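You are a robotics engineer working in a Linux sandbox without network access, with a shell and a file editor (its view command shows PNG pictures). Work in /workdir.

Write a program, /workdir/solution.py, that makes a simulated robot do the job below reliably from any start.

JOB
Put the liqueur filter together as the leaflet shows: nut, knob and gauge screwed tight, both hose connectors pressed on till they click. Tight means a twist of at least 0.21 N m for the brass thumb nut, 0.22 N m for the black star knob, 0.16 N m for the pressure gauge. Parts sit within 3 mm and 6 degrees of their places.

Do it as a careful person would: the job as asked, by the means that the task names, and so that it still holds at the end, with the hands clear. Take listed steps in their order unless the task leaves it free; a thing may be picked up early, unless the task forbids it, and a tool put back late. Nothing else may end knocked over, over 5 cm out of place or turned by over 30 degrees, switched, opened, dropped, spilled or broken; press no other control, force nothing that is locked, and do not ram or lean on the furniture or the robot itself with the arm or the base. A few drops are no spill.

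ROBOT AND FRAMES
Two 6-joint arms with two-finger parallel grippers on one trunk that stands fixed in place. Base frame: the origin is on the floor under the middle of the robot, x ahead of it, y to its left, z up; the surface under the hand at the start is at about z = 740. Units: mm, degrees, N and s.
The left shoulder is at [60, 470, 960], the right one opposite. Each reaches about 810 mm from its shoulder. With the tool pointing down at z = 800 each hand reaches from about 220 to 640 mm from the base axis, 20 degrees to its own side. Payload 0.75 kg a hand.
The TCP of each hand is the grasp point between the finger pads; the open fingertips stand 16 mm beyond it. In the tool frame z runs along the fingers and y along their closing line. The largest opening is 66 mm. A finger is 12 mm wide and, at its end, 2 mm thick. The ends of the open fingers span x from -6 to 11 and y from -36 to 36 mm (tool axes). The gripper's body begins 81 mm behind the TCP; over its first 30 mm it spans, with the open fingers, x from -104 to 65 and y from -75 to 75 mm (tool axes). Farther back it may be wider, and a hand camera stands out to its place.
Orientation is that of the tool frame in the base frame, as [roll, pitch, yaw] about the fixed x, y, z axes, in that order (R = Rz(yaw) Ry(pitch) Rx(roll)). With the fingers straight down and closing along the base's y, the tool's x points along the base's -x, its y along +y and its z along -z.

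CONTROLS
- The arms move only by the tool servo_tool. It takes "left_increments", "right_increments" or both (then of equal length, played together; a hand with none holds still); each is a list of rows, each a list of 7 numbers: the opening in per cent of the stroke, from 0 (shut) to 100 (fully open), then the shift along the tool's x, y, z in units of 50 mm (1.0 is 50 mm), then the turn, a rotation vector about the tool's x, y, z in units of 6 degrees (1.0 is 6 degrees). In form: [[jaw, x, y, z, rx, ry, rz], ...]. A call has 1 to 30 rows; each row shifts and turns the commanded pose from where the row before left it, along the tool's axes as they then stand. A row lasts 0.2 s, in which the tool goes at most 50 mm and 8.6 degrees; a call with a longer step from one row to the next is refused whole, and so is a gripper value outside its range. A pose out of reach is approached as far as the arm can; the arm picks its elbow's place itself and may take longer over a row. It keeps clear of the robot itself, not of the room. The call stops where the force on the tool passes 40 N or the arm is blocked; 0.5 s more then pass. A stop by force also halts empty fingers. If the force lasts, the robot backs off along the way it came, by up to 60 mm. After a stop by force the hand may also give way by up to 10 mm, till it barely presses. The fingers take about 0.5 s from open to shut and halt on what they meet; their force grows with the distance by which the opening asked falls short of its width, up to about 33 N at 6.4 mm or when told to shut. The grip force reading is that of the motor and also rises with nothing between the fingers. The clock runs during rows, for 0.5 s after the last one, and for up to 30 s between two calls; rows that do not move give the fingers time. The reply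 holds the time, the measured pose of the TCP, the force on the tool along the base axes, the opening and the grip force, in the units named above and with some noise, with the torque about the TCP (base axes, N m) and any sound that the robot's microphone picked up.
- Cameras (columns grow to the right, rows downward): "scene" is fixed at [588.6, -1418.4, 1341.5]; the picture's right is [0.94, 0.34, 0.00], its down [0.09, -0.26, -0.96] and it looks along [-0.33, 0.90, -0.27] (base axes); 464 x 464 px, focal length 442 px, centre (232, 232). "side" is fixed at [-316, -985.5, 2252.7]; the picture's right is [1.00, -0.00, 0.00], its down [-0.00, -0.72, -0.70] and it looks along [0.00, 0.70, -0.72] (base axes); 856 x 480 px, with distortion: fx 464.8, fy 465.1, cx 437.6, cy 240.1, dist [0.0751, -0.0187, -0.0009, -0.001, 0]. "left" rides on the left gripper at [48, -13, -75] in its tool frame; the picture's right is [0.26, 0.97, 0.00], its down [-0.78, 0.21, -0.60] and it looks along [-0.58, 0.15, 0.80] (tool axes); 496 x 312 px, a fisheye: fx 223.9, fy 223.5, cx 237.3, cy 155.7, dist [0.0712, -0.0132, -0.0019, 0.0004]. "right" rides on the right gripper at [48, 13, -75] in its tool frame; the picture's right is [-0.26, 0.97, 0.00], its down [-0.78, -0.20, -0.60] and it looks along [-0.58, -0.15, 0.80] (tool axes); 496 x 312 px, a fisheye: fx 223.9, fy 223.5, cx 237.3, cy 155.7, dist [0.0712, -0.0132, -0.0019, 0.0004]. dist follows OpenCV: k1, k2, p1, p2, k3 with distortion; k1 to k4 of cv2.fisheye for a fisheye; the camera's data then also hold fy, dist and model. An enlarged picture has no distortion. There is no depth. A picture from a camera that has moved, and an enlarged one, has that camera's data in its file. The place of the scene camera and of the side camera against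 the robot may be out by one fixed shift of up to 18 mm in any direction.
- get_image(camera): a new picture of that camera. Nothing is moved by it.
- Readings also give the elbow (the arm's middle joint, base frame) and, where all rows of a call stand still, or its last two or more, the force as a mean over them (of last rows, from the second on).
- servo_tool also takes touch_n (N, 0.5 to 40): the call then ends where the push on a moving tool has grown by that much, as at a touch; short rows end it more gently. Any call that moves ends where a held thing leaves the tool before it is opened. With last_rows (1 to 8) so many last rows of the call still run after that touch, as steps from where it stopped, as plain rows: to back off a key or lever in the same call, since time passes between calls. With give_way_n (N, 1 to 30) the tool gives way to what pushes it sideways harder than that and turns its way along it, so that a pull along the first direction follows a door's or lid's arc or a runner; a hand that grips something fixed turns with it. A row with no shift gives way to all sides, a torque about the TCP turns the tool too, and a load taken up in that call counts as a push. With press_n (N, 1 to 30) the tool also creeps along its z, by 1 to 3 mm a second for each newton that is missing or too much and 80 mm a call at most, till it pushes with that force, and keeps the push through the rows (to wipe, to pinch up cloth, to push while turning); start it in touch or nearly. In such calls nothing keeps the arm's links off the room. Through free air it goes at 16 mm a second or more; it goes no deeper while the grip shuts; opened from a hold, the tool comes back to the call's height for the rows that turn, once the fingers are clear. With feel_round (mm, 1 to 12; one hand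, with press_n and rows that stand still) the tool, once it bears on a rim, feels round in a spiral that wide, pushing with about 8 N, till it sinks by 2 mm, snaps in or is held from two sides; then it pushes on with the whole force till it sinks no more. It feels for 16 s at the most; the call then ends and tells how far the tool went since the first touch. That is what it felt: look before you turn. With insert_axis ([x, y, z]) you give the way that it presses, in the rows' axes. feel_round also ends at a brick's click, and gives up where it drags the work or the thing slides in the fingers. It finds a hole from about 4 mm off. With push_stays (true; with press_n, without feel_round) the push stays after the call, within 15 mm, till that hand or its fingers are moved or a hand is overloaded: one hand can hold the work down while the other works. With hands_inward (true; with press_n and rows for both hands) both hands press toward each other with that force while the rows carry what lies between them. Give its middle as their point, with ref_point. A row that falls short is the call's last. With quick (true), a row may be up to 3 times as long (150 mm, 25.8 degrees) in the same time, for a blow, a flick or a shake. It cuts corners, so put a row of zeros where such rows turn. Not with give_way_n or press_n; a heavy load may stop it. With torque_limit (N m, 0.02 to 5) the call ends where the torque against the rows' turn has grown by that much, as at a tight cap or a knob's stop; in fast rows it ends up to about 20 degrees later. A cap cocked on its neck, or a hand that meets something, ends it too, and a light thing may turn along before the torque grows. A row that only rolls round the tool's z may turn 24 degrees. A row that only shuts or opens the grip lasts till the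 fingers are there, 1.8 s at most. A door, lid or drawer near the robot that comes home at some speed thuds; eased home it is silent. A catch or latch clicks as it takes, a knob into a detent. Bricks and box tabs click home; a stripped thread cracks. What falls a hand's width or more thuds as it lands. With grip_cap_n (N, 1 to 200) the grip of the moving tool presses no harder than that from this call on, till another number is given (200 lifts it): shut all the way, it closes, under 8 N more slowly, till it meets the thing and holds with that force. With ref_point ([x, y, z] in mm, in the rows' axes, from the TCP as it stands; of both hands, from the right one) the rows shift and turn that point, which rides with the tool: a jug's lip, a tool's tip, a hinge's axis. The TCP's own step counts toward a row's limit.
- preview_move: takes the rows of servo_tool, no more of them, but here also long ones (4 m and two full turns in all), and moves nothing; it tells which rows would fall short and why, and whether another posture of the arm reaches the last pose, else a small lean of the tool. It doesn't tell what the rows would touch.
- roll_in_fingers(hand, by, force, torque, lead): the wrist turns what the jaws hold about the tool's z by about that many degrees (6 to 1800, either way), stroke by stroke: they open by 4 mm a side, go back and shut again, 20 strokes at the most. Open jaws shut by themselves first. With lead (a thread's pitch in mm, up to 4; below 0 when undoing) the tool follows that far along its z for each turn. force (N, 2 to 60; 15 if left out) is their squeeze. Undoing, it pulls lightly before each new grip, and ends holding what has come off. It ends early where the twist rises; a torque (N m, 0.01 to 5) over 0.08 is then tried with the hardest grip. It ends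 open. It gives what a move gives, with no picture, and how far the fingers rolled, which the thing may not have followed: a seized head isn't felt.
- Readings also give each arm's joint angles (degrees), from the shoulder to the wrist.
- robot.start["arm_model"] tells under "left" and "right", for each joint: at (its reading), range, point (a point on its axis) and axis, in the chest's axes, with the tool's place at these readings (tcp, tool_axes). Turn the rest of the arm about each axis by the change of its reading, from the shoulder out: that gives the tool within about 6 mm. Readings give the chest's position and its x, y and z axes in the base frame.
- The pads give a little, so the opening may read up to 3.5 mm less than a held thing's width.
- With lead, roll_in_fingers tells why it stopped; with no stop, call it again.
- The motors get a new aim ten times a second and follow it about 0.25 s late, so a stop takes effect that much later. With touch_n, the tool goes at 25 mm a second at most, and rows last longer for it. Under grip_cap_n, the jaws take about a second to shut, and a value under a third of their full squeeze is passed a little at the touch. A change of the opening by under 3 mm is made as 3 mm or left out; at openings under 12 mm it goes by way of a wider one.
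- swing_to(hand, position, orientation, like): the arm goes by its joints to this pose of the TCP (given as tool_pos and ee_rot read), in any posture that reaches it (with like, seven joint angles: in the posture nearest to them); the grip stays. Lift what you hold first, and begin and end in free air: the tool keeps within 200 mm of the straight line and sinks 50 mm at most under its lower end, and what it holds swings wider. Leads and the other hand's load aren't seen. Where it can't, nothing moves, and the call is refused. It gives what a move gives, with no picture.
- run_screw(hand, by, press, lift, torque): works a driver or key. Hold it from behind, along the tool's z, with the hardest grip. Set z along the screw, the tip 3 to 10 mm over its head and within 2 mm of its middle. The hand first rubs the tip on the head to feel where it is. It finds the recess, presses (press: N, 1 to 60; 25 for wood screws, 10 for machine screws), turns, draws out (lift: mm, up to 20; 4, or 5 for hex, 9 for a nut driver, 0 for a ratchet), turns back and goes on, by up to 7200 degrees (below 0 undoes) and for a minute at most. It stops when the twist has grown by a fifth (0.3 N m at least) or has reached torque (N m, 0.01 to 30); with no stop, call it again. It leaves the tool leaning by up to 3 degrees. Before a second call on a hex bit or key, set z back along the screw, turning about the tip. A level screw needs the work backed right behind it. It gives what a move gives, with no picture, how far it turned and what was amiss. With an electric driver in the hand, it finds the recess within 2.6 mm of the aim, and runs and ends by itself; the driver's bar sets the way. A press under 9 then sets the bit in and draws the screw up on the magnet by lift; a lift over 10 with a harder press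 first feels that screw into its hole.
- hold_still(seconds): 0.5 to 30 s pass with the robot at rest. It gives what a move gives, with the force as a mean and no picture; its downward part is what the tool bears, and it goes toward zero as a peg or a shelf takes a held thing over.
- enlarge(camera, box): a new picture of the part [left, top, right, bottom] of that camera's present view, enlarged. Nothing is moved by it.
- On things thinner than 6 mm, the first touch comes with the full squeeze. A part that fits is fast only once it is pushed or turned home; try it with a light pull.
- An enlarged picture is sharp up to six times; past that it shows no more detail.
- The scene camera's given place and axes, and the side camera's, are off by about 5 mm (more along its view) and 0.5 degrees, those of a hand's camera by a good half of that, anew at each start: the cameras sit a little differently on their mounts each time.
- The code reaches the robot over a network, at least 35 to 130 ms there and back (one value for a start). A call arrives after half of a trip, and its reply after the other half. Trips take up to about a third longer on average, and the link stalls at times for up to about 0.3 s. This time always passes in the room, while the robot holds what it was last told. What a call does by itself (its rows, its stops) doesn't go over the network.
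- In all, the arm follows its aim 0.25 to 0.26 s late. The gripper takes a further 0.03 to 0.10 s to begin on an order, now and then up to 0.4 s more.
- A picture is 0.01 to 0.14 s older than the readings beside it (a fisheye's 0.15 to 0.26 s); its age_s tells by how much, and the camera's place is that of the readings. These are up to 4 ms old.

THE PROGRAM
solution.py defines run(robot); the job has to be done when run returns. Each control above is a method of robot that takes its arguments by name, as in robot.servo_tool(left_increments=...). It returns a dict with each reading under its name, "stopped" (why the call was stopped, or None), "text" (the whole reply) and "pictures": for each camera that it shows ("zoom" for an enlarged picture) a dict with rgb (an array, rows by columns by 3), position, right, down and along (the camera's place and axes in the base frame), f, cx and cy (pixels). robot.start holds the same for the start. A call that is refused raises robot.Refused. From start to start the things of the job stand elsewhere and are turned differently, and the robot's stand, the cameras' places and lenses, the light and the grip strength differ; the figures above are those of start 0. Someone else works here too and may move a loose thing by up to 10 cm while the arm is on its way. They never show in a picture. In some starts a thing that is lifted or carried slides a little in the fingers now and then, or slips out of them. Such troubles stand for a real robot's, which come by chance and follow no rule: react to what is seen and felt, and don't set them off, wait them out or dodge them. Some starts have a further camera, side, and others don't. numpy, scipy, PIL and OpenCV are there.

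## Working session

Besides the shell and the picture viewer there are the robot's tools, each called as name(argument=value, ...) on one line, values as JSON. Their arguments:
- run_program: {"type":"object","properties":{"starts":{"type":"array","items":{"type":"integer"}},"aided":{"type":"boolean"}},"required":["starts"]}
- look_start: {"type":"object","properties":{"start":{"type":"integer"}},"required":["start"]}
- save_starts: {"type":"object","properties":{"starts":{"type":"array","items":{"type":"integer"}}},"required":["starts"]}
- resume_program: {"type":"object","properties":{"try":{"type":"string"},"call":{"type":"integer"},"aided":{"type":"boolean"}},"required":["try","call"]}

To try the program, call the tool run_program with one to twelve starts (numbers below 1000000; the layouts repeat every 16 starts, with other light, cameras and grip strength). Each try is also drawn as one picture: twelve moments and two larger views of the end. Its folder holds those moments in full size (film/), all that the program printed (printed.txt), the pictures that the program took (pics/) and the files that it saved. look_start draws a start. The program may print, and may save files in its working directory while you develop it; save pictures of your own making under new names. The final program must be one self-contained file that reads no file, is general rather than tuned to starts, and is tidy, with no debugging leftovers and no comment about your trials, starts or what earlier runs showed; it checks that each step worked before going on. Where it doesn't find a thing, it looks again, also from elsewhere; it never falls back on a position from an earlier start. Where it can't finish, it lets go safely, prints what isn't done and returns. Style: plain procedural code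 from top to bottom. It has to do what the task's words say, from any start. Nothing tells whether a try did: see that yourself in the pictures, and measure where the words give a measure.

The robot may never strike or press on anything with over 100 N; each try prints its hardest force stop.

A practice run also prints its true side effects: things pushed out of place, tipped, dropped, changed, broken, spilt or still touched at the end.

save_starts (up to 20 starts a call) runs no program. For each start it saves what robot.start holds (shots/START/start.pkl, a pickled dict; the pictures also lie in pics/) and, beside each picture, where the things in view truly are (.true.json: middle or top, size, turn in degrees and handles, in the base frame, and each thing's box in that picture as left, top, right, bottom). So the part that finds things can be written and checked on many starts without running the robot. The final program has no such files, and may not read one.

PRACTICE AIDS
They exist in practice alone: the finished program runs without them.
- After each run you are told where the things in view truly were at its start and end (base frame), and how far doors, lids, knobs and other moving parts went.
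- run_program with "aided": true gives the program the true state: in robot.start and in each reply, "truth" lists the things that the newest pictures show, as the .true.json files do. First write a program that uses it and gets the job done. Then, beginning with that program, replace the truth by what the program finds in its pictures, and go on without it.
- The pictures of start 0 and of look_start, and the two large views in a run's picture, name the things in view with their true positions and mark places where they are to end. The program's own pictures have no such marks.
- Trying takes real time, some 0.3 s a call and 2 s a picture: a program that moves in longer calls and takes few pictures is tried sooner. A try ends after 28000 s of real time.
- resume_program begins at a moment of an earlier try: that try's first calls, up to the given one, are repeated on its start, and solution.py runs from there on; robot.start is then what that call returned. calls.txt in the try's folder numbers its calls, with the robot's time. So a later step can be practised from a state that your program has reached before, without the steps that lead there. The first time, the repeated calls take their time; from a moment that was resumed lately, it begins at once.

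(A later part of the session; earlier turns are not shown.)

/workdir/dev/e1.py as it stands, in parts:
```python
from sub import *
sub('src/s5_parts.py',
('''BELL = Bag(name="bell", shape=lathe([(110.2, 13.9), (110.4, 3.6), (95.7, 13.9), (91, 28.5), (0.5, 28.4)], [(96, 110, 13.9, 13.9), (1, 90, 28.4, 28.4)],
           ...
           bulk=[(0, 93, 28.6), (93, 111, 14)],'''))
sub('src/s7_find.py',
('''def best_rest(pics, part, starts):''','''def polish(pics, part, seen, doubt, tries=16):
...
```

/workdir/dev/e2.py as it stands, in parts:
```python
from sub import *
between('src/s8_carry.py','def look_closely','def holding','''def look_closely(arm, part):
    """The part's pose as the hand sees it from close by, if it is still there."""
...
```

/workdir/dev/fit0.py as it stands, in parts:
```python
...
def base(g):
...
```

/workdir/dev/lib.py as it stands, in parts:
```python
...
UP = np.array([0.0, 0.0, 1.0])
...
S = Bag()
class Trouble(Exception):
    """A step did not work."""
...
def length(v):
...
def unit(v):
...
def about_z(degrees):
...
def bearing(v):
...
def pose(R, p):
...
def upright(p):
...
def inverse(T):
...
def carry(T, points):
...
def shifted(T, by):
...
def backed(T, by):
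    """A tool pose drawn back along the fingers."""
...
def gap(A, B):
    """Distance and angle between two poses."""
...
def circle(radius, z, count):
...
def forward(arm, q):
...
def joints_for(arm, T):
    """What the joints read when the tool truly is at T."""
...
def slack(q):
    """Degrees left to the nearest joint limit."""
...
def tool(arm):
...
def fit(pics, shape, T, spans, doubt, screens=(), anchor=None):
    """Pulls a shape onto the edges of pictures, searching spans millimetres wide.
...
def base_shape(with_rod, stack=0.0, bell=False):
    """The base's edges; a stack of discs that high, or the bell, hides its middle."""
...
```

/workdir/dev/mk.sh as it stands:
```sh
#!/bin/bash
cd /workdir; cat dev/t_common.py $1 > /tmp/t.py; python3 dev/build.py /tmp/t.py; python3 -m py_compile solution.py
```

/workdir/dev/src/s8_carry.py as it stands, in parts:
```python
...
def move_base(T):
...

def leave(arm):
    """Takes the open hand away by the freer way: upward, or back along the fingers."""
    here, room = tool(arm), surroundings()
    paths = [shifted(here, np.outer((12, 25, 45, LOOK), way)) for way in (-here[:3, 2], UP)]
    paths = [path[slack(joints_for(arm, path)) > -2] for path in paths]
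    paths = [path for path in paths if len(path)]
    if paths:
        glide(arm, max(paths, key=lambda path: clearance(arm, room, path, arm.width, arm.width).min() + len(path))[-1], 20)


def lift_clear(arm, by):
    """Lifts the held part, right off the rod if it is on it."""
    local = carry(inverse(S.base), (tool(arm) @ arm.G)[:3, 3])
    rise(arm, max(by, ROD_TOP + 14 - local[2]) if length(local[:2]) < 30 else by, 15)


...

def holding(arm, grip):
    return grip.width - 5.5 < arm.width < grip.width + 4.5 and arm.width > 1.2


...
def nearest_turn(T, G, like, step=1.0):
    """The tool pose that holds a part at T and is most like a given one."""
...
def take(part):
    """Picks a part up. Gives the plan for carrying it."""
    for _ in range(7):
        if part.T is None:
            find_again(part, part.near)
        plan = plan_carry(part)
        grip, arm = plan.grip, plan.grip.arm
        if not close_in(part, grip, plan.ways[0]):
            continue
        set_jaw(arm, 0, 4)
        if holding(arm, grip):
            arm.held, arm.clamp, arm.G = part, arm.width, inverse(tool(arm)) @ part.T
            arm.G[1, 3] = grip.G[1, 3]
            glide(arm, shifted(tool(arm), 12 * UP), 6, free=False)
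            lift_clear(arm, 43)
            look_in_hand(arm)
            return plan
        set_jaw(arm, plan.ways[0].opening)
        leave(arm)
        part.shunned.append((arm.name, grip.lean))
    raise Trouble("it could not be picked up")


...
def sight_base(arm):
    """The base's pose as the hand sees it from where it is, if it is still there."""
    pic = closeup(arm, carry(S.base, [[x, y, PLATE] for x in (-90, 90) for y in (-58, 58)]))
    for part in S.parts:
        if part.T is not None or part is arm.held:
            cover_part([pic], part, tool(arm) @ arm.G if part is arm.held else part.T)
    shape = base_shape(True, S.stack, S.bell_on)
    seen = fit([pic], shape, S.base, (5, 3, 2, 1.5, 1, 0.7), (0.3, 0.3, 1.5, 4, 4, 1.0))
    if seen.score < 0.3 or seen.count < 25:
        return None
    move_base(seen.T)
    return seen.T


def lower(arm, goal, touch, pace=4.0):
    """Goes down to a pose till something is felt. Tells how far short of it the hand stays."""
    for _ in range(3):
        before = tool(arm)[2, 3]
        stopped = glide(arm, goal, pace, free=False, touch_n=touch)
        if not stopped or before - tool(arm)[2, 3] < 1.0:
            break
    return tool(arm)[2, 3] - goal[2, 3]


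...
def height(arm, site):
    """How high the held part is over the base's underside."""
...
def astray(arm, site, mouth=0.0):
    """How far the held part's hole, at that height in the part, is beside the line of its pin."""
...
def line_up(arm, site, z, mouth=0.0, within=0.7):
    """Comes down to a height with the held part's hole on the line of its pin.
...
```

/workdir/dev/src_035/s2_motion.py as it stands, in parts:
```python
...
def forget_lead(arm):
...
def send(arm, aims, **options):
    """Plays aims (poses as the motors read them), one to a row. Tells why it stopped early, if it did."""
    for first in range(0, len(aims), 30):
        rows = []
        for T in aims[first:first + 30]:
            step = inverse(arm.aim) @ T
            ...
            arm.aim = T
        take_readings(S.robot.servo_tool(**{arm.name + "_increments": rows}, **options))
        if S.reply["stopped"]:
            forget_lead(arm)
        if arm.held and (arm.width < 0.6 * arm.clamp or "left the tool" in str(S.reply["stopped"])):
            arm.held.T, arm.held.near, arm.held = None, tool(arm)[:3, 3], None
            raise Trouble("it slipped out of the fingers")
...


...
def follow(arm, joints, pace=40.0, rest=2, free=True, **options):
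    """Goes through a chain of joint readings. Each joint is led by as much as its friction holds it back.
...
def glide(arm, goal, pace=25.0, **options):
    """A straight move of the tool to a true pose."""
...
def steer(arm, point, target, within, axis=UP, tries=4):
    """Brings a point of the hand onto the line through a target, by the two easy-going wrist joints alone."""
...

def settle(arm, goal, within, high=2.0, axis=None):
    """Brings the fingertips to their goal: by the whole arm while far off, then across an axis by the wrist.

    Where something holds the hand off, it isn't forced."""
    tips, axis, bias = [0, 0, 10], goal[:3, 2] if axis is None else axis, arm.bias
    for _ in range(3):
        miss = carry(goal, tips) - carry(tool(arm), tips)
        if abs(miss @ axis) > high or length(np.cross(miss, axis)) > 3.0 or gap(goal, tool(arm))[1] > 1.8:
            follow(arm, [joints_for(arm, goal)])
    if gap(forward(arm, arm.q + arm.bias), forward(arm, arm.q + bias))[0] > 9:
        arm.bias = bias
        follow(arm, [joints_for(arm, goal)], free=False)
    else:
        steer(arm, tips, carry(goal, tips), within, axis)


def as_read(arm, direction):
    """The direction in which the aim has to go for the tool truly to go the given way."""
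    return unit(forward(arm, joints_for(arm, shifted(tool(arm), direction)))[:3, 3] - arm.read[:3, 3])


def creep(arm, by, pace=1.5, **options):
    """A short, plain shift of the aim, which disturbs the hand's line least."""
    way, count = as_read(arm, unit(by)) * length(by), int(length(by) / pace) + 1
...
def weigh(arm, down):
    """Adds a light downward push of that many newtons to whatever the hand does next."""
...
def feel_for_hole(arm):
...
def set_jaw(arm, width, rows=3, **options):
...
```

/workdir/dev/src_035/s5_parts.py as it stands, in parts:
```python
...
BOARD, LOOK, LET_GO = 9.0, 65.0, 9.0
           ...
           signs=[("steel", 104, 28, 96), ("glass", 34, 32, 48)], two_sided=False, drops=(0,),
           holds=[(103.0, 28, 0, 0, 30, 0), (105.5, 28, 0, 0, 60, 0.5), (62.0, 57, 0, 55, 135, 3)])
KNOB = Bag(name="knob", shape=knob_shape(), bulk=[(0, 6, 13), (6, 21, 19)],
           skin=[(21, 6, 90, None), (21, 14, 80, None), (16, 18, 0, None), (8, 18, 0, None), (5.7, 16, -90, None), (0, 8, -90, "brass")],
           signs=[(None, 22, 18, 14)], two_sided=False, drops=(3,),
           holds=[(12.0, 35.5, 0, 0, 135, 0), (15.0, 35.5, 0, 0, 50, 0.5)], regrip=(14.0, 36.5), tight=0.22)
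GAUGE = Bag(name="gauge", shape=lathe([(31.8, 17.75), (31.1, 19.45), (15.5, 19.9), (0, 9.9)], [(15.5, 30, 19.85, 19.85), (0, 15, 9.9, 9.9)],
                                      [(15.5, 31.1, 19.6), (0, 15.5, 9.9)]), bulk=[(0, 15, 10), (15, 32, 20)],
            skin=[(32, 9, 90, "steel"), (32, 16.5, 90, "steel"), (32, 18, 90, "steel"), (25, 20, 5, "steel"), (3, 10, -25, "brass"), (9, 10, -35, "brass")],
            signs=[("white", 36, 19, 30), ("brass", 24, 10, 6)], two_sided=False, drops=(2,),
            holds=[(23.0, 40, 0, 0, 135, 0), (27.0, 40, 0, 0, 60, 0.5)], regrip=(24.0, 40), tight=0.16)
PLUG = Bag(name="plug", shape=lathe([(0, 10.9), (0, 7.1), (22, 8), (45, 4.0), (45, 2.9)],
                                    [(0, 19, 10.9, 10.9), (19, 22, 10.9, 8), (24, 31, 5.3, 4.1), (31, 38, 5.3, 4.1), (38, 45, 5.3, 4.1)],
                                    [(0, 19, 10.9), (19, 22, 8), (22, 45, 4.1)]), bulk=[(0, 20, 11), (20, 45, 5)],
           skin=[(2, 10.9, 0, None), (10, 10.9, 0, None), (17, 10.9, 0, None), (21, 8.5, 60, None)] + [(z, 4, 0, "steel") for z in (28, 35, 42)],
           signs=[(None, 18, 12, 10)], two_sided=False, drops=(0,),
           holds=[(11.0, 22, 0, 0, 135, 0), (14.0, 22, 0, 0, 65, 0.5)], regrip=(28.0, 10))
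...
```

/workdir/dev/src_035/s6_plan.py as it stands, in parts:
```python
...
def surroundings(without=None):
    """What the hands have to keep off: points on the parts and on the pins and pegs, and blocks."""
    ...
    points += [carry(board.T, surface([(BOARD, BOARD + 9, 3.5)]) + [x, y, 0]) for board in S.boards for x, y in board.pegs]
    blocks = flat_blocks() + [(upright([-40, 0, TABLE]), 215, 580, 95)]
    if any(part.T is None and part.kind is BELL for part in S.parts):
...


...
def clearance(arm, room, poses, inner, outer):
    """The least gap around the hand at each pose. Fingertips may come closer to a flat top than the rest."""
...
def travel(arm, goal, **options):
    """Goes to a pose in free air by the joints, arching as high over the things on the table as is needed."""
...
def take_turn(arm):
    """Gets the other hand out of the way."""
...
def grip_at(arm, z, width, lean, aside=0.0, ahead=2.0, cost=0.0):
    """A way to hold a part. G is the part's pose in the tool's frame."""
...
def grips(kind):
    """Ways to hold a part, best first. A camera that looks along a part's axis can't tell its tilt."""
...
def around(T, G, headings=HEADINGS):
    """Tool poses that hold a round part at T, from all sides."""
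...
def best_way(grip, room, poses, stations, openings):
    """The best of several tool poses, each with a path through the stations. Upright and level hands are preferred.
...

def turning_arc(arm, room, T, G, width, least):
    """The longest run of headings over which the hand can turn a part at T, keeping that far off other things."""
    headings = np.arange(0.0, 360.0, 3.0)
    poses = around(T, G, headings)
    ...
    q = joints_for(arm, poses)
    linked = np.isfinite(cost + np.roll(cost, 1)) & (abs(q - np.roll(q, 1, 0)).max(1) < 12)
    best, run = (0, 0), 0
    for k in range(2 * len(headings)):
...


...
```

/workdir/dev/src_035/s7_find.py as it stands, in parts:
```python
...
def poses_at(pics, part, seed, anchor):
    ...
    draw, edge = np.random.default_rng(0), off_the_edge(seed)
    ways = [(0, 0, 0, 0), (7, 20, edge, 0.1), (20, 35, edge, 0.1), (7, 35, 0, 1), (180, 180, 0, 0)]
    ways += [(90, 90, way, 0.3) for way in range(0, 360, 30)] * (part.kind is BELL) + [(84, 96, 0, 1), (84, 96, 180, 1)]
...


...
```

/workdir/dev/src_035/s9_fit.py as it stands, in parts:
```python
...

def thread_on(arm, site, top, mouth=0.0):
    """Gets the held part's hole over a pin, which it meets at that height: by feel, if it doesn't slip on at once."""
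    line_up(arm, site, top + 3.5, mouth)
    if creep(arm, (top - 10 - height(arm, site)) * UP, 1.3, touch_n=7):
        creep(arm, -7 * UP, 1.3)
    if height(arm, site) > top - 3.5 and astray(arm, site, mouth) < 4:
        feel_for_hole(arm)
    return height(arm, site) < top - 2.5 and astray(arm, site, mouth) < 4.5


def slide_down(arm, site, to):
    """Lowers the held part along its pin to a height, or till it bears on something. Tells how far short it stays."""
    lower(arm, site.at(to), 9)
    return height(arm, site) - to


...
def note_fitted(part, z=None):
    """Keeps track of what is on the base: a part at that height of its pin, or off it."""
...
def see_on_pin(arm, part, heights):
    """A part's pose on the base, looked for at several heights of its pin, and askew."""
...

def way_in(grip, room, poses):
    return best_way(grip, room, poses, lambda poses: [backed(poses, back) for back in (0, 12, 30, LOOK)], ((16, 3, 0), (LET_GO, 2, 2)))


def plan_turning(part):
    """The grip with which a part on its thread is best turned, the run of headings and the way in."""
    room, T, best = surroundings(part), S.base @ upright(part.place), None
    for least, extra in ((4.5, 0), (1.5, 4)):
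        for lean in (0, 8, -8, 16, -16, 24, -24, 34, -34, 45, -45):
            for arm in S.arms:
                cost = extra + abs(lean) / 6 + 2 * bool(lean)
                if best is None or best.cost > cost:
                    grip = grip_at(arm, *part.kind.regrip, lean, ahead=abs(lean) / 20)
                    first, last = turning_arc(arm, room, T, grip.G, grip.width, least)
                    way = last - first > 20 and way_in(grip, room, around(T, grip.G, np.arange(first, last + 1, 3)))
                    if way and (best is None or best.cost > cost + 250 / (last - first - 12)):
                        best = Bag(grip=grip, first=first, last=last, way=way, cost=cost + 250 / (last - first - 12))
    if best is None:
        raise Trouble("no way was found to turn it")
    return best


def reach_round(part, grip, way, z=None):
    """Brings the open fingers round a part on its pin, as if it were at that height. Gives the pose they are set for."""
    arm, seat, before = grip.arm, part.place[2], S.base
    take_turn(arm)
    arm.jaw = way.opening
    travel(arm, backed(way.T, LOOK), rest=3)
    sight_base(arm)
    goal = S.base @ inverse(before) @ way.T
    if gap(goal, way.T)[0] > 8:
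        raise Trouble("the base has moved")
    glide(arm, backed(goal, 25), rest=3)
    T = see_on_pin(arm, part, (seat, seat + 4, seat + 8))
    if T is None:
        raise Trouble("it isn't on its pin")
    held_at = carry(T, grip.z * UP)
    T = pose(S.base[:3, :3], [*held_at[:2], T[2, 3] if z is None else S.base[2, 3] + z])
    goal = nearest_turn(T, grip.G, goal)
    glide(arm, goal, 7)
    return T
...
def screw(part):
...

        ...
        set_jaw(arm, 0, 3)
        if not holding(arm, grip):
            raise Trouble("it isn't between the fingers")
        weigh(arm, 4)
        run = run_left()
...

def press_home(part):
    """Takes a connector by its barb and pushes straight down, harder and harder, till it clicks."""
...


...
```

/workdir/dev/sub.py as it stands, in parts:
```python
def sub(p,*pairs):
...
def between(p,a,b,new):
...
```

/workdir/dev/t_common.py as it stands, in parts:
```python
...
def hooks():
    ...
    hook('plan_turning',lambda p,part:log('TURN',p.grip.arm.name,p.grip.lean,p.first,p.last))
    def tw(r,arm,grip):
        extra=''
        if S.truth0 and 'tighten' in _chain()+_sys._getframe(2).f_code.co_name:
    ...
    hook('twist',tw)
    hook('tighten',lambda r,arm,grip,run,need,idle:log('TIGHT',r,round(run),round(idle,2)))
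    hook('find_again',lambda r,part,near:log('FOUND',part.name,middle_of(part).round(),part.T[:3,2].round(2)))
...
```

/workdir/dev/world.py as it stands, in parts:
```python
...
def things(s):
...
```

View /workdir/dev/v.png

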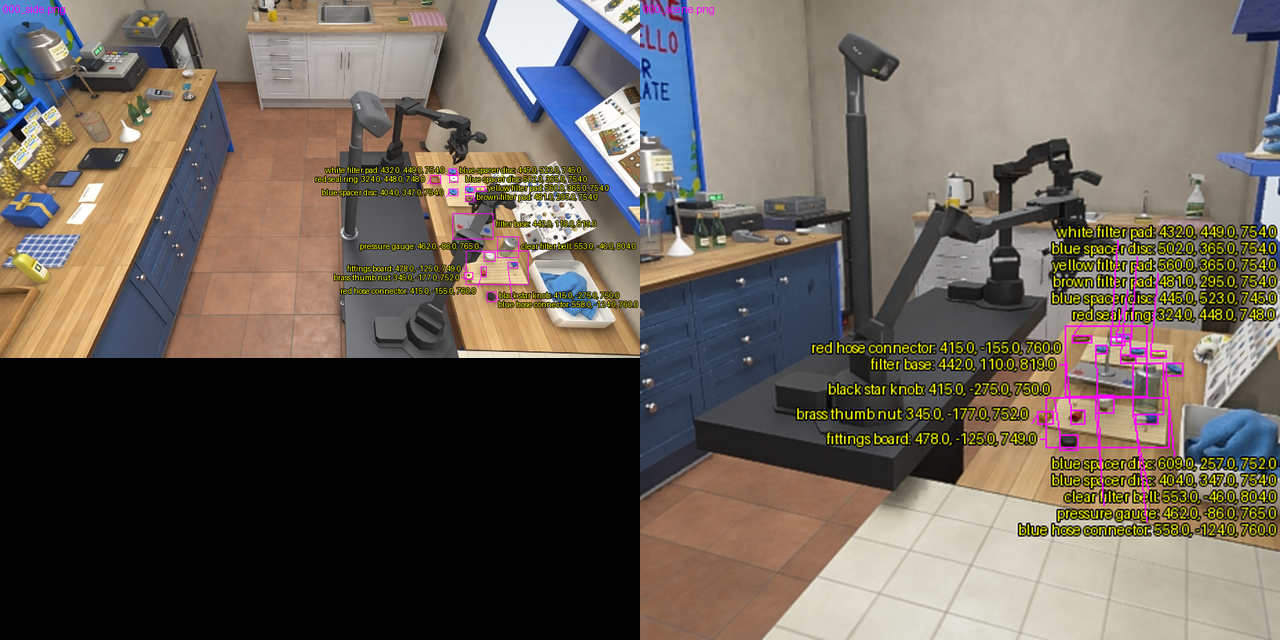

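```bash
cd /workdir/dev; cat > e_tmp.py <<'E'
from sub import *
sub('src/s2_motion.py',
('''        if S.reply["stopped"]:
            forget_lead(arm)
        if arm.held and (arm.width < 0.6 * arm.clamp or "left the tool" in str(S.reply["stopped"])):
''','''        stopped = S.reply["stopped"] or next((key for key in S.reply if "out of reach" in key), None)
        if stopped:
            forget_lead(arm)
        if arm.held and (arm.width < 0.6 * arm.clamp or "left the tool" in str(stopped)):
'''),
('''        if S.reply["stopped"]:
            return S.reply["stopped"]
''','''        if stopped:
            return stopped
'''))
between('src/s2_motion.py','def settle','def as_read','''def settle(arm, goal, within, high=2.0, axis=None):
    """Brings the fingertips to their goal: by the whole arm while far off, then across an axis by the wrist.

    Where something holds the hand off, it isn't forced."""
    def far_off(along):
        miss = carry(goal, tips) - carry(tool(arm), tips)
        return abs(miss @ axis) > along or length(np.cross(miss, axis)) > 3.0 or gap(goal, tool(arm))[1] > 1.8

    tips, axis, bias = [0, 0, 10], goal[:3, 2] if axis is None else axis, arm.bias
    for _ in range(3):
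        for _ in range(3):
            if far_off(high):
                follow(arm, [joints_for(arm, goal)])
        if gap(forward(arm, arm.q + arm.bias), forward(arm, arm.q + bias))[0] > 9:
            arm.bias = bias
            follow(arm, [joints_for(arm, goal)], free=False)
            return
        steer(arm, tips, carry(goal, tips), within, axis)
        if not far_off(high + 2):
            return


''')
sub('src/s5_parts.py',('holds=[(103.0, 28, 0, 0, 30, 0), (105.5, 28, 0, 0, 60, 0.5), (62.0','holds=[(105.5, 28, 0, 0, 60, 0.5), (62.0'))
sub('src/s6_plan.py',('215, 580, 95)','225, 580, 105)'),
('''def turning_arc(arm, room, T, G, width, least):
    """The longest run of headings over which the hand can turn a part at T, keeping that far off other things."""
''','''def turning_arc(arm, room, T, G, width, least, elbow):
    """The longest run of headings over which the hand can turn a part at T, that far off other things, its elbow that much bent."""
'''),
('''    linked = np.isfinite(cost + np.roll(cost, 1)) & (abs(q - np.roll(q, 1, 0)).max(1) < 12)
''','''    linked = np.isfinite(cost + np.roll(cost, 1)) & (abs(q - np.roll(q, 1, 0)).max(1) < 12) & (q[:, 2] > elbow)
'''))
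sub('src/s7_find.py',(''', (7, 35, 0, 1), (180, 180, 0, 0)]''',''', (7, 35, 0, 1)] + [(180, 180, 0, 0)] * (not part.kind.two_sided)'''))
between('src/s8_carry.py','def leave','def lift_clear','''def leave(arm):
    """Takes the open hand away by the freest way: back along the fingers, upward, or up and towards the shoulder."""
    here, room = tool(arm), surroundings()
    ways = (-here[:3, 2], UP, unit(2 * UP + unit(arm.shoulder - here[:3, 3])))
    paths = [shifted(here, np.outer(np.linspace(10, LOOK, 8), way)) for way in ways]
    paths = [path[slack(joints_for(arm, path)) > -2] for path in paths]
    paths = [path for path in paths if len(path)]
    if paths:
        glide(arm, max(paths, key=lambda path: min(clearance(arm, room, path, arm.width, arm.width).min(), 4) + len(path) / 2)[-1], 20)


''')
between('src/s8_carry.py','''    shape = base_shape(True, S.stack, S.bell_on)
    seen = fit([pic], shape, S.base''','def lower','''    shape, doubt = base_shape(True, S.stack, S.bell_on), (0.3, 0.3, 1.5, 4, 4, 1.0)
    seen = fit([pic], shape, S.base, (5, 3, 2, 1.5, 1, 0.7), doubt)
    if seen.score < 0.45:
        starts = [S.base @ pose(about_z(way), shift) for way in (-4, 0, 4) for shift in circle(9, 0, 6)]
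        rival = max((fit([pic], shape, T, (7, 5, 3, 2, 1.5, 1, 0.7), doubt) for T in starts), key=lambda rival: rival.score)
        seen = rival if rival.score > max(0.42, seen.score + 0.1) else seen
    if seen.score < 0.3 or seen.count < 25:
        return None
    move_base(seen.T)
    return seen.T


''')
between('src/s9_fit.py','def thread_on','def slide_down','''def thread_on(arm, site, top, mouth=0.0):
    """Gets the held part's hole over a pin, which it meets at that height: by feel, if it doesn't slip on at once."""
    line_up(arm, site, top + 3.5, mouth)
    if creep(arm, (top - 10 - height(arm, site)) * UP, 1.3, touch_n=7):
        creep(arm, -7 * UP, 1.3)
    for _ in range(2):
        if height(arm, site) > top - 3.5 and arm.force[2] < 4:
            steer(arm, carry(arm.G, mouth * UP), carry(site.base, arm.held.place), 1.0, tries=2)
            creep(arm, -4 * UP, 1.3)
    if height(arm, site) > top - 3.5 and astray(arm, site, mouth) < 4:
        feel_for_hole(arm)
    return height(arm, site) < top - 2.5 and astray(arm, site, mouth) < (4.5 if arm.held.kind in (KNOB, GAUGE, PLUG) else 12)


''')
between('src/s9_fit.py','def way_in','def press_home','''def way_in(grip, room, poses):
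    """The best of the poses to come to along the fingers, from as far back as the arm gets."""
    for far in (LOOK, LOOK / 2):
        way = best_way(grip, room, poses, lambda poses: [backed(poses, back) for back in (0, 12, 25, far)], ((16, 3, 0), (LET_GO, 2, 2)))
        if way:
            way.far, way.cost = far, way.cost + (far < LOOK)
            return way
    return None


def plan_turning(part):
    """The grip with which a part on its thread is best turned, the run of headings and the way in.

    An arm that is nearly stretched out is unsteady."""
    room, T, best = surroundings(part), S.base @ upright(part.place), None
    for least, elbow, extra in ((4.5, 33, 0), (1.5, 33, 4), (4.5, 0, 5), (1.5, 0, 9)):
        for lean in (0, 8, -8, 16, -16, 24, -24, 34, -34, 45, -45, 55, -55):
            for arm in S.arms:
                cost = extra + abs(lean) / 6 + 2 * bool(lean)
                if best is None or best.cost > cost:
                    grip = grip_at(arm, *part.kind.regrip, lean, ahead=abs(lean) / 20)
                    first, last = turning_arc(arm, room, T, grip.G, grip.width, least, elbow)
                    way = last - first > 20 and way_in(grip, room, around(T, grip.G, np.arange(first, last + 1, 3)))
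                    if way and (best is None or best.cost > cost + 250 / (last - first - 12)):
                        best = Bag(grip=grip, first=first, last=last, way=way, cost=cost + 250 / (last - first - 12))
    if best is None:
        raise Trouble("no way was found to turn it")
    return best


def reach_round(part, grip, way, z=None):
    """Brings the open fingers round a part on its pin, as if it were at that height. Gives the pose they are set for."""
    arm, seat, before = grip.arm, part.place[2], S.base
    take_turn(arm)
    arm.jaw = way.opening
    travel(arm, backed(way.T, way.far), rest=3)
    sight_base(arm)
    goal = S.base @ inverse(before) @ way.T
    if gap(goal, way.T)[0] > 8:
        raise Trouble("the base has moved")
    glide(arm, backed(goal, 25), rest=3)
    T = see_on_pin(arm, part, (seat, seat + 4, seat + 8))
    if T is None:
        raise Trouble("it isn't on its pin")
    held_at = carry(T, grip.z * UP)
    T = pose(S.base[:3, :3], [*held_at[:2], T[2, 3] if z is None else S.base[2, 3] + z])
    goal = nearest_turn(T, grip.G, goal)
    glide(arm, goal, 7)
    return T


def heading_of(grip):
    """How the hand stands round the part's seat."""
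    return bearing((inverse(grip.seat) @ tool(grip.arm) @ grip.G)[:3, 0])


def turn(grip, degrees, pace, **options):
    """Turns the hand clockwise, as seen from above, about the axis of the part between its fingers."""
    arm, bias, steps = grip.arm, grip.arm.bias, np.linspace(0, degrees, int(abs(degrees) / pace) + 2)[1:]
    if grip.lean == 0:
        stopped = send(arm, [arm.aim @ pose(about_z(step), 0) for step in steps], **options)
    else:
        stopped = follow(arm, joints_for(arm, around(grip.seat, grip.G, heading_of(grip) - steps)), rest=0, free=False, **options)
    arm.bias = bias
    return stopped


def twist(grip):
    """The clockwise twist on the part between the fingers, with the joints' friction in it."""
    arm = grip.arm
    lever, axis = arm.read[:3, :3] @ grip.G[:3, 3], arm.read[:3, :3] @ grip.G[:3, 2]
    return (arm.torque - np.cross(lever, arm.force) / 1000) @ axis


def tighten(grip, run, need, idle):
    """Turns on in small steps, that far at most. Tells whether the twist, less the idle one, rose well over what is needed."""
    twists = []
    for _ in range(int(min(run, 45) / 2.5)):
        turn(grip, 2.5, 3)
        check_grip(grip)
        twists.append(twist(grip) - idle)
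        if len(twists) > 1 and min(twists[-2:]) > 1.3 * need + 0.02:
            return True
    return len(twists) > 8 and np.median(twists[-5:]) > 1.15 * need


def check_grip(grip):
    if not holding(grip.arm, grip):
        raise Trouble("it isn't between the fingers")


def screw(part):
    """Turns a part down its thread, stroke by stroke, till it is tight under two separate grips."""
    def run_left():
        return (heading_of(grip) - plan.first + 10) % 360 - 10

    plan = plan_turning(part)
    grip, arm = plan.grip, plan.grip.arm
    grip.seat = reach_round(part, grip, plan.way, part.place[2])
    set_jaw(arm, grip.width + LET_GO)
    idles, total, snug, firm = [0.08], 0.0, False, 0
    while firm < 2 and total < 3300:
        turn(grip, run_left() - min(plan.last - plan.first, 70 if snug else 360), 8 if grip.lean else 22)
        settle(arm, around(grip.seat, grip.G, np.array([heading_of(grip)]))[0], 1.0)
        set_jaw(arm, 0, 3)
        check_grip(grip)
        weigh(arm, 4)
        run = run_left()
        if snug or turn(grip, run, 6 if grip.lean else 12, torque_limit=0.1):
            tight = tighten(grip, run_left() + 4, part.kind.tight, np.median(idles))
            snug, firm = tight or not snug or twist(grip) > np.median(idles) + 0.08, tight * (firm + 1)
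        else:
            idles.append(np.clip(twist(grip), 0.04, 0.14))
        total += max(run - run_left(), 20)
        weigh(arm, -4)
        set_jaw(arm, grip.width + LET_GO)
    leave(arm)
    if firm < 2:
        raise Trouble("it did not get tight")
    note_fitted(part, part.place[2])


''')
sub('src/s9_fit.py',('''    if not holding(arm, grip):
        raise Trouble("it isn't between the fingers")
    barb''','''    check_grip(grip)
    barb'''),('holding(grip.arm, grip)','holding(grip)'))
sub('src/s8_carry.py',('''def holding(arm, grip):
    return grip.width - 5.5 < arm.width < grip.width + 4.5 and arm.width > 1.2''','''def holding(grip):
    return max(grip.width - 5.5, 1.2) < grip.arm.width < grip.width + 4.5'''),('if holding(arm, grip)','if holding(grip)'))
sub('t_common.py',("    def tw(r,arm,grip):\n        extra=''","    def tw(r,grip):\n        extra=''; arm=grip.arm"),("lambda r,arm,grip,run,need,idle","lambda r,grip,run,need,idle"))
E
python3 e_tmp.py; cd ..; python3 dev/build.py; cd dev; cat b7.py
```

```text
from off import *
import time,glob
def world(n):
    D=load_sv(f'sv/{n}.pkl'); S.base,S.boards,Ts,S.bare,S.back=pickle.load(open(f'sv/w{n}.p','rb'))
    for p,T in zip(S.parts,Ts): p.T=rested(p,T[None])[0]
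    for a in S.arms: a.held=None
if __name__=='__main__':
  for n in sys.argv[1:] or [f[3:5] for f in sorted(glob.glob('sv/*.pkl'))]:
    world(n); t=time.time(); out=''
    for p in S.parts:
        for k in range(3):
            try: b=plan_carry(p)
            except Trouble: out+=f' {p.kind.name}:NONE'+(f'[{bearing(p.T[:3,2]):.0f}]' if p.T[2,2]<.5 else ''); break
            if p.kind is DISC and b.stop is None: break
            out+=(f' {p.kind.name[:2]}:' if k==0 else '>')+f'{b.grip.arm.name[0].upper()}{b.grip.lean:.0f}'+('~' if b.stop is not None and b.stop[2,2]<.5 else '')
            if b.stop is None: out+=f'({b.cost:.0f})'; break
            p.T=b.stop
        p.T=S.base@upright(p.place)
        try:
            if p.kind in (NUT,KNOB,GAUGE): b=plan_turning(p); out+=f'[T {b.grip.arm.name[0].upper()}{b.grip.lean} {b.last-b.first:.0f}]'
            if p.kind is PLUG:
                room=surroundings(p); options=[grip_at(arm,*PLUG.regrip,lean) for lean in (0,10,-10,20,-20,30,-30,45) for arm in S.arms]
                b=cheapest(options,lambda grip:way_in(grip,room,around(shifted(p.T,4*UP),grip.G))); out+=f'[P {b.grip.arm.name[0].upper()}{b.grip.lean}]' if b else '[P NONE]'
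        except Trouble: out+='[T NONE]'
    print(n,out,round(time.time()-t),flush=True)
```

```bash
cd /workdir; ls dev dev/src; wc -l solution.py dev/src/*.py
```

```text
[ctx7] run 035 = full aided 63,65,66,112,93,119,131,68,70,74,75,78: 12/12 by positions
dev:
__pycache__
a1.py
a10.py
a11.py
a2.py
a3.py
a4.py
a5.py
a6.py
a7.py
a8.py
a9.py
b1.py
b2.py
b3.py
b4.py
b5.py
b6.py
b7.py
b8.py
bell_pics.pkl
build.py
c1.py
c10.py
c11.py
c12.py
c2.py
c3.py
c4.py
c5.py
c6.py
c7.py
c8.py
c9.py
cam0.py
d1.py
d2.py
d3.py
d4.py
devhooks.py
dims.py
e1.py
e2.py
e3.py
e4.py
e5.py
e_tmp.py
errs.pkl
ex.py
f1.py
f2.py
f3.py
fails.py
fit0.py
g.pkl
g1.py
g2.py
g3.py
g4.py
h1.py
h10.py
h11.py
h12.py
h2.py
h3.py
h4.py
h5.py
h6.py
h7.py
h8.py
h9.py
i1.py
i2.py
i3.py
i4.py
i5.py
i6.py
j1.py
j2.py
j3.py
k1.py
k2.py
k3.py
k4.py
kin0.py
lg.sh
lib.py
lib_old.py
look.pkl
look2.pkl
m1.py
m2.py
m3.py
m4.py
m5.py
m5_0.pkl
m5_1.pkl
m6.py
m7.py
m_left.png
m_right.png
mk.sh
mont.py
off.py
pin.pkl
plot.py
seats.pkl
src
src_029b
src_035
sub.py
summ.py
sv
t_a.py
t_cal.py
t_common.py
t_e1.py
t_e2.py
t_e3.py
t_e4.py
t_e5.py
t_e6.py
t_f.py
t_fric.py
t_full.py
t_g.py
t_h.py
t_i.py
t_j.py
t_res.py
t_short.py
t_sv.py
v.png
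va.png
vb.png
world.py

dev/src:
s1_core.py
s2_motion.py
s3_vision.py
s4_base.py
s5_parts.py
s6_plan.py
s7_find.py
s8_carry.py
s9_fit.py
  2184 solution.py
   230 dev/src/s1_core.py
   166 dev/src/s2_motion.py
   223 dev/src/s3_vision.py
   196 dev/src/s4_base.py
    75 dev/src/s5_parts.py
   304 dev/src/s6_plan.py
   322 dev/src/s7_find.py
   269 dev/src/s8_carry.py
   383 dev/src/s9_fit.py
  4352 total
```

```bash
cd /workdir/dev; cat b7.py; cat mk.sh; cat build.py
```

```text
from off import *
import time,glob
def world(n):
    D=load_sv(f'sv/{n}.pkl'); S.base,S.boards,Ts,S.bare,S.back=pickle.load(open(f'sv/w{n}.p','rb'))
    for p,T in zip(S.parts,Ts): p.T=rested(p,T[None])[0]
    for a in S.arms: a.held=None
if __name__=='__main__':
  for n in sys.argv[1:] or [f[3:5] for f in sorted(glob.glob('sv/*.pkl'))]:
    world(n); t=time.time(); out=''
    for p in S.parts:
        for k in range(3):
            try: b=plan_carry(p)
            except Trouble: out+=f' {p.kind.name}:NONE'+(f'[{bearing(p.T[:3,2]):.0f}]' if p.T[2,2]<.5 else ''); break
            if p.kind is DISC and b.stop is None: break
            out+=(f' {p.kind.name[:2]}:' if k==0 else '>')+f'{b.grip.arm.name[0].upper()}{b.grip.lean:.0f}'+('~' if b.stop is not None and b.stop[2,2]<.5 else '')
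            if b.stop is None: out+=f'({b.cost:.0f})'; break
            p.T=b.stop
        p.T=S.base@upright(p.place)
        try:
            if p.kind in (NUT,KNOB,GAUGE): b=plan_turning(p); out+=f'[T {b.grip.arm.name[0].upper()}{b.grip.lean} {b.last-b.first:.0f}]'
            if p.kind is PLUG:
                room=surroundings(p); options=[grip_at(arm,*PLUG.regrip,lean) for lean in (0,10,-10,20,-20,30,-30,45) for arm in S.arms]
                b=cheapest(options,lambda grip:way_in(grip,room,around(shifted(p.T,4*UP),grip.G))); out+=f'[P {b.grip.arm.name[0].upper()}{b.grip.lean}]' if b else '[P NONE]'
        except Trouble: out+='[T NONE]'
    print(n,out,round(time.time()-t),flush=True)
#!/bin/bash
cd /workdir; cat dev/t_common.py $1 > /tmp/t.py; python3 dev/build.py /tmp/t.py; python3 -m py_compile solution.py
import glob,sys
src=''.join(open(f).read()+'\n\n' for f in sorted(glob.glob('/workdir/dev/src/s*.py'))).rstrip()+'\n'
if len(sys.argv)>1: src+='\n\n'+open('/workdir/dev/devhooks.py').read()+'\n\n'+open(sys.argv[1]).read()
open('/workdir/solution.py','w').write(src)
open('/workdir/dev/lib.py','w').write(''.join(open(f).read()+'\n\n' for f in sorted(glob.glob('/workdir/dev/src/s*.py'))))
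```

```bash
cd /workdir/dev; timeout 560 python3 b7.py
```

```text
16  ri:L-40(9) nu:R40(5)[T L0 339] be:L40(5) kn:R40(4)[T L0 339] ga:L30(2)[T L-8 42] pl:R65(19)[P L10] pl:R60(8)[P R45] 35
17  ri:R-40(9) nu:R20(2)[T R0 336] be:R5(1) kn:R5(0)[T R0 336] ga:R-90~>L45(5)[T R-8 39] pl:R45(7)[P R10] pl:R65(16)[P R-10] 35
18  ri:L-40(9) nu:L0(2)[T L0 336] be:R35(3) kn:R25(2)[T L0 336] ga:R20(1)[T R34 69] pl:R65(11)[P L10] pl:R60(10)[P R10] 20
19  ri:L-40(9) nu:R5(1)[T R0 336] be:R15(1) kn:R10(1)[T R8 147] ga:R15>L30(3)[T L45 42] pl:R55(7)[P R10] pl:R45(7)[P R20] 20
20  ri:L-40(8) nu:R10(2)[T R8 174] be:R105~>L45(5) kn:R15(1)[T R8 135] ga:R10(0)[T R16 111] pl:R55(8)[P L10] pl:R50(9)[P R10] 28
21  ri:L-45(6) nu:R0(1)[T R0 339] be:R5(1) kn:R5(0)[T R0 339] ga:R10(0)[T R16 111] pl:R65(14)[P R10] pl:R90~>L45(7)[P R10] 42
23  ri:L-40(8) nu:R20(3)[T L0 339] be:R15(1) kn:R5(0)[T L0 339] ga:R50(7)[T L16 111] pl:R60(11)[P R10] pl:R65(8)[P L10] 14
24  ri:L-40(9) nu:R0(1)[T R0 339] be:R5(1) kn:R5(0)[T R0 339] ga:R10(0)[T L16 111] pl:R50(7)[P R-10] pl:R50(17)[P L10] 22
25  ri:L-40(9) nu:L15(2)[T L0 336] be:R35(3) kn:R25(2)[T L0 336] ga:R10(1)[T R24 78] pl:R50(10)[P L10] pl:R-55(9)[P R10] 17
26  ri:L-40(6) nu:R35(6)[T L0 339] be:R40(5) kn:R35(4)[T L0 339] ga:R20(1)[T L16 111] pl:R45>L15(3)[P L20] pl:R50(8)[P L10] 20
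28  ri:L-40(9) nu:R-10(3)[T R0 339] be:R10(1) kn:R5(0)[T R0 339] ga:R10(0)[T R16 111] pl:R45(7)[P R20] pl:R60(11)[P L10] 14
30  ri:L-40(9) nu:R15(2)[T L0 336] be:R-120~>R40(5) kn:R15(1)[T L0 336] ga:R10(0)[T L16 111] pl:R60(8)[P L20] pl:R60(12)[P L10] 30
31  ri:L-40(5) nu:R0(1)[T L0 339] be:R5(1) kn:R5(0)[T R0 336] ga:R10(0)[T R16 111] pl:R-55(14)[P L20] pl:R45>L-5(2)[P L10] 37
```

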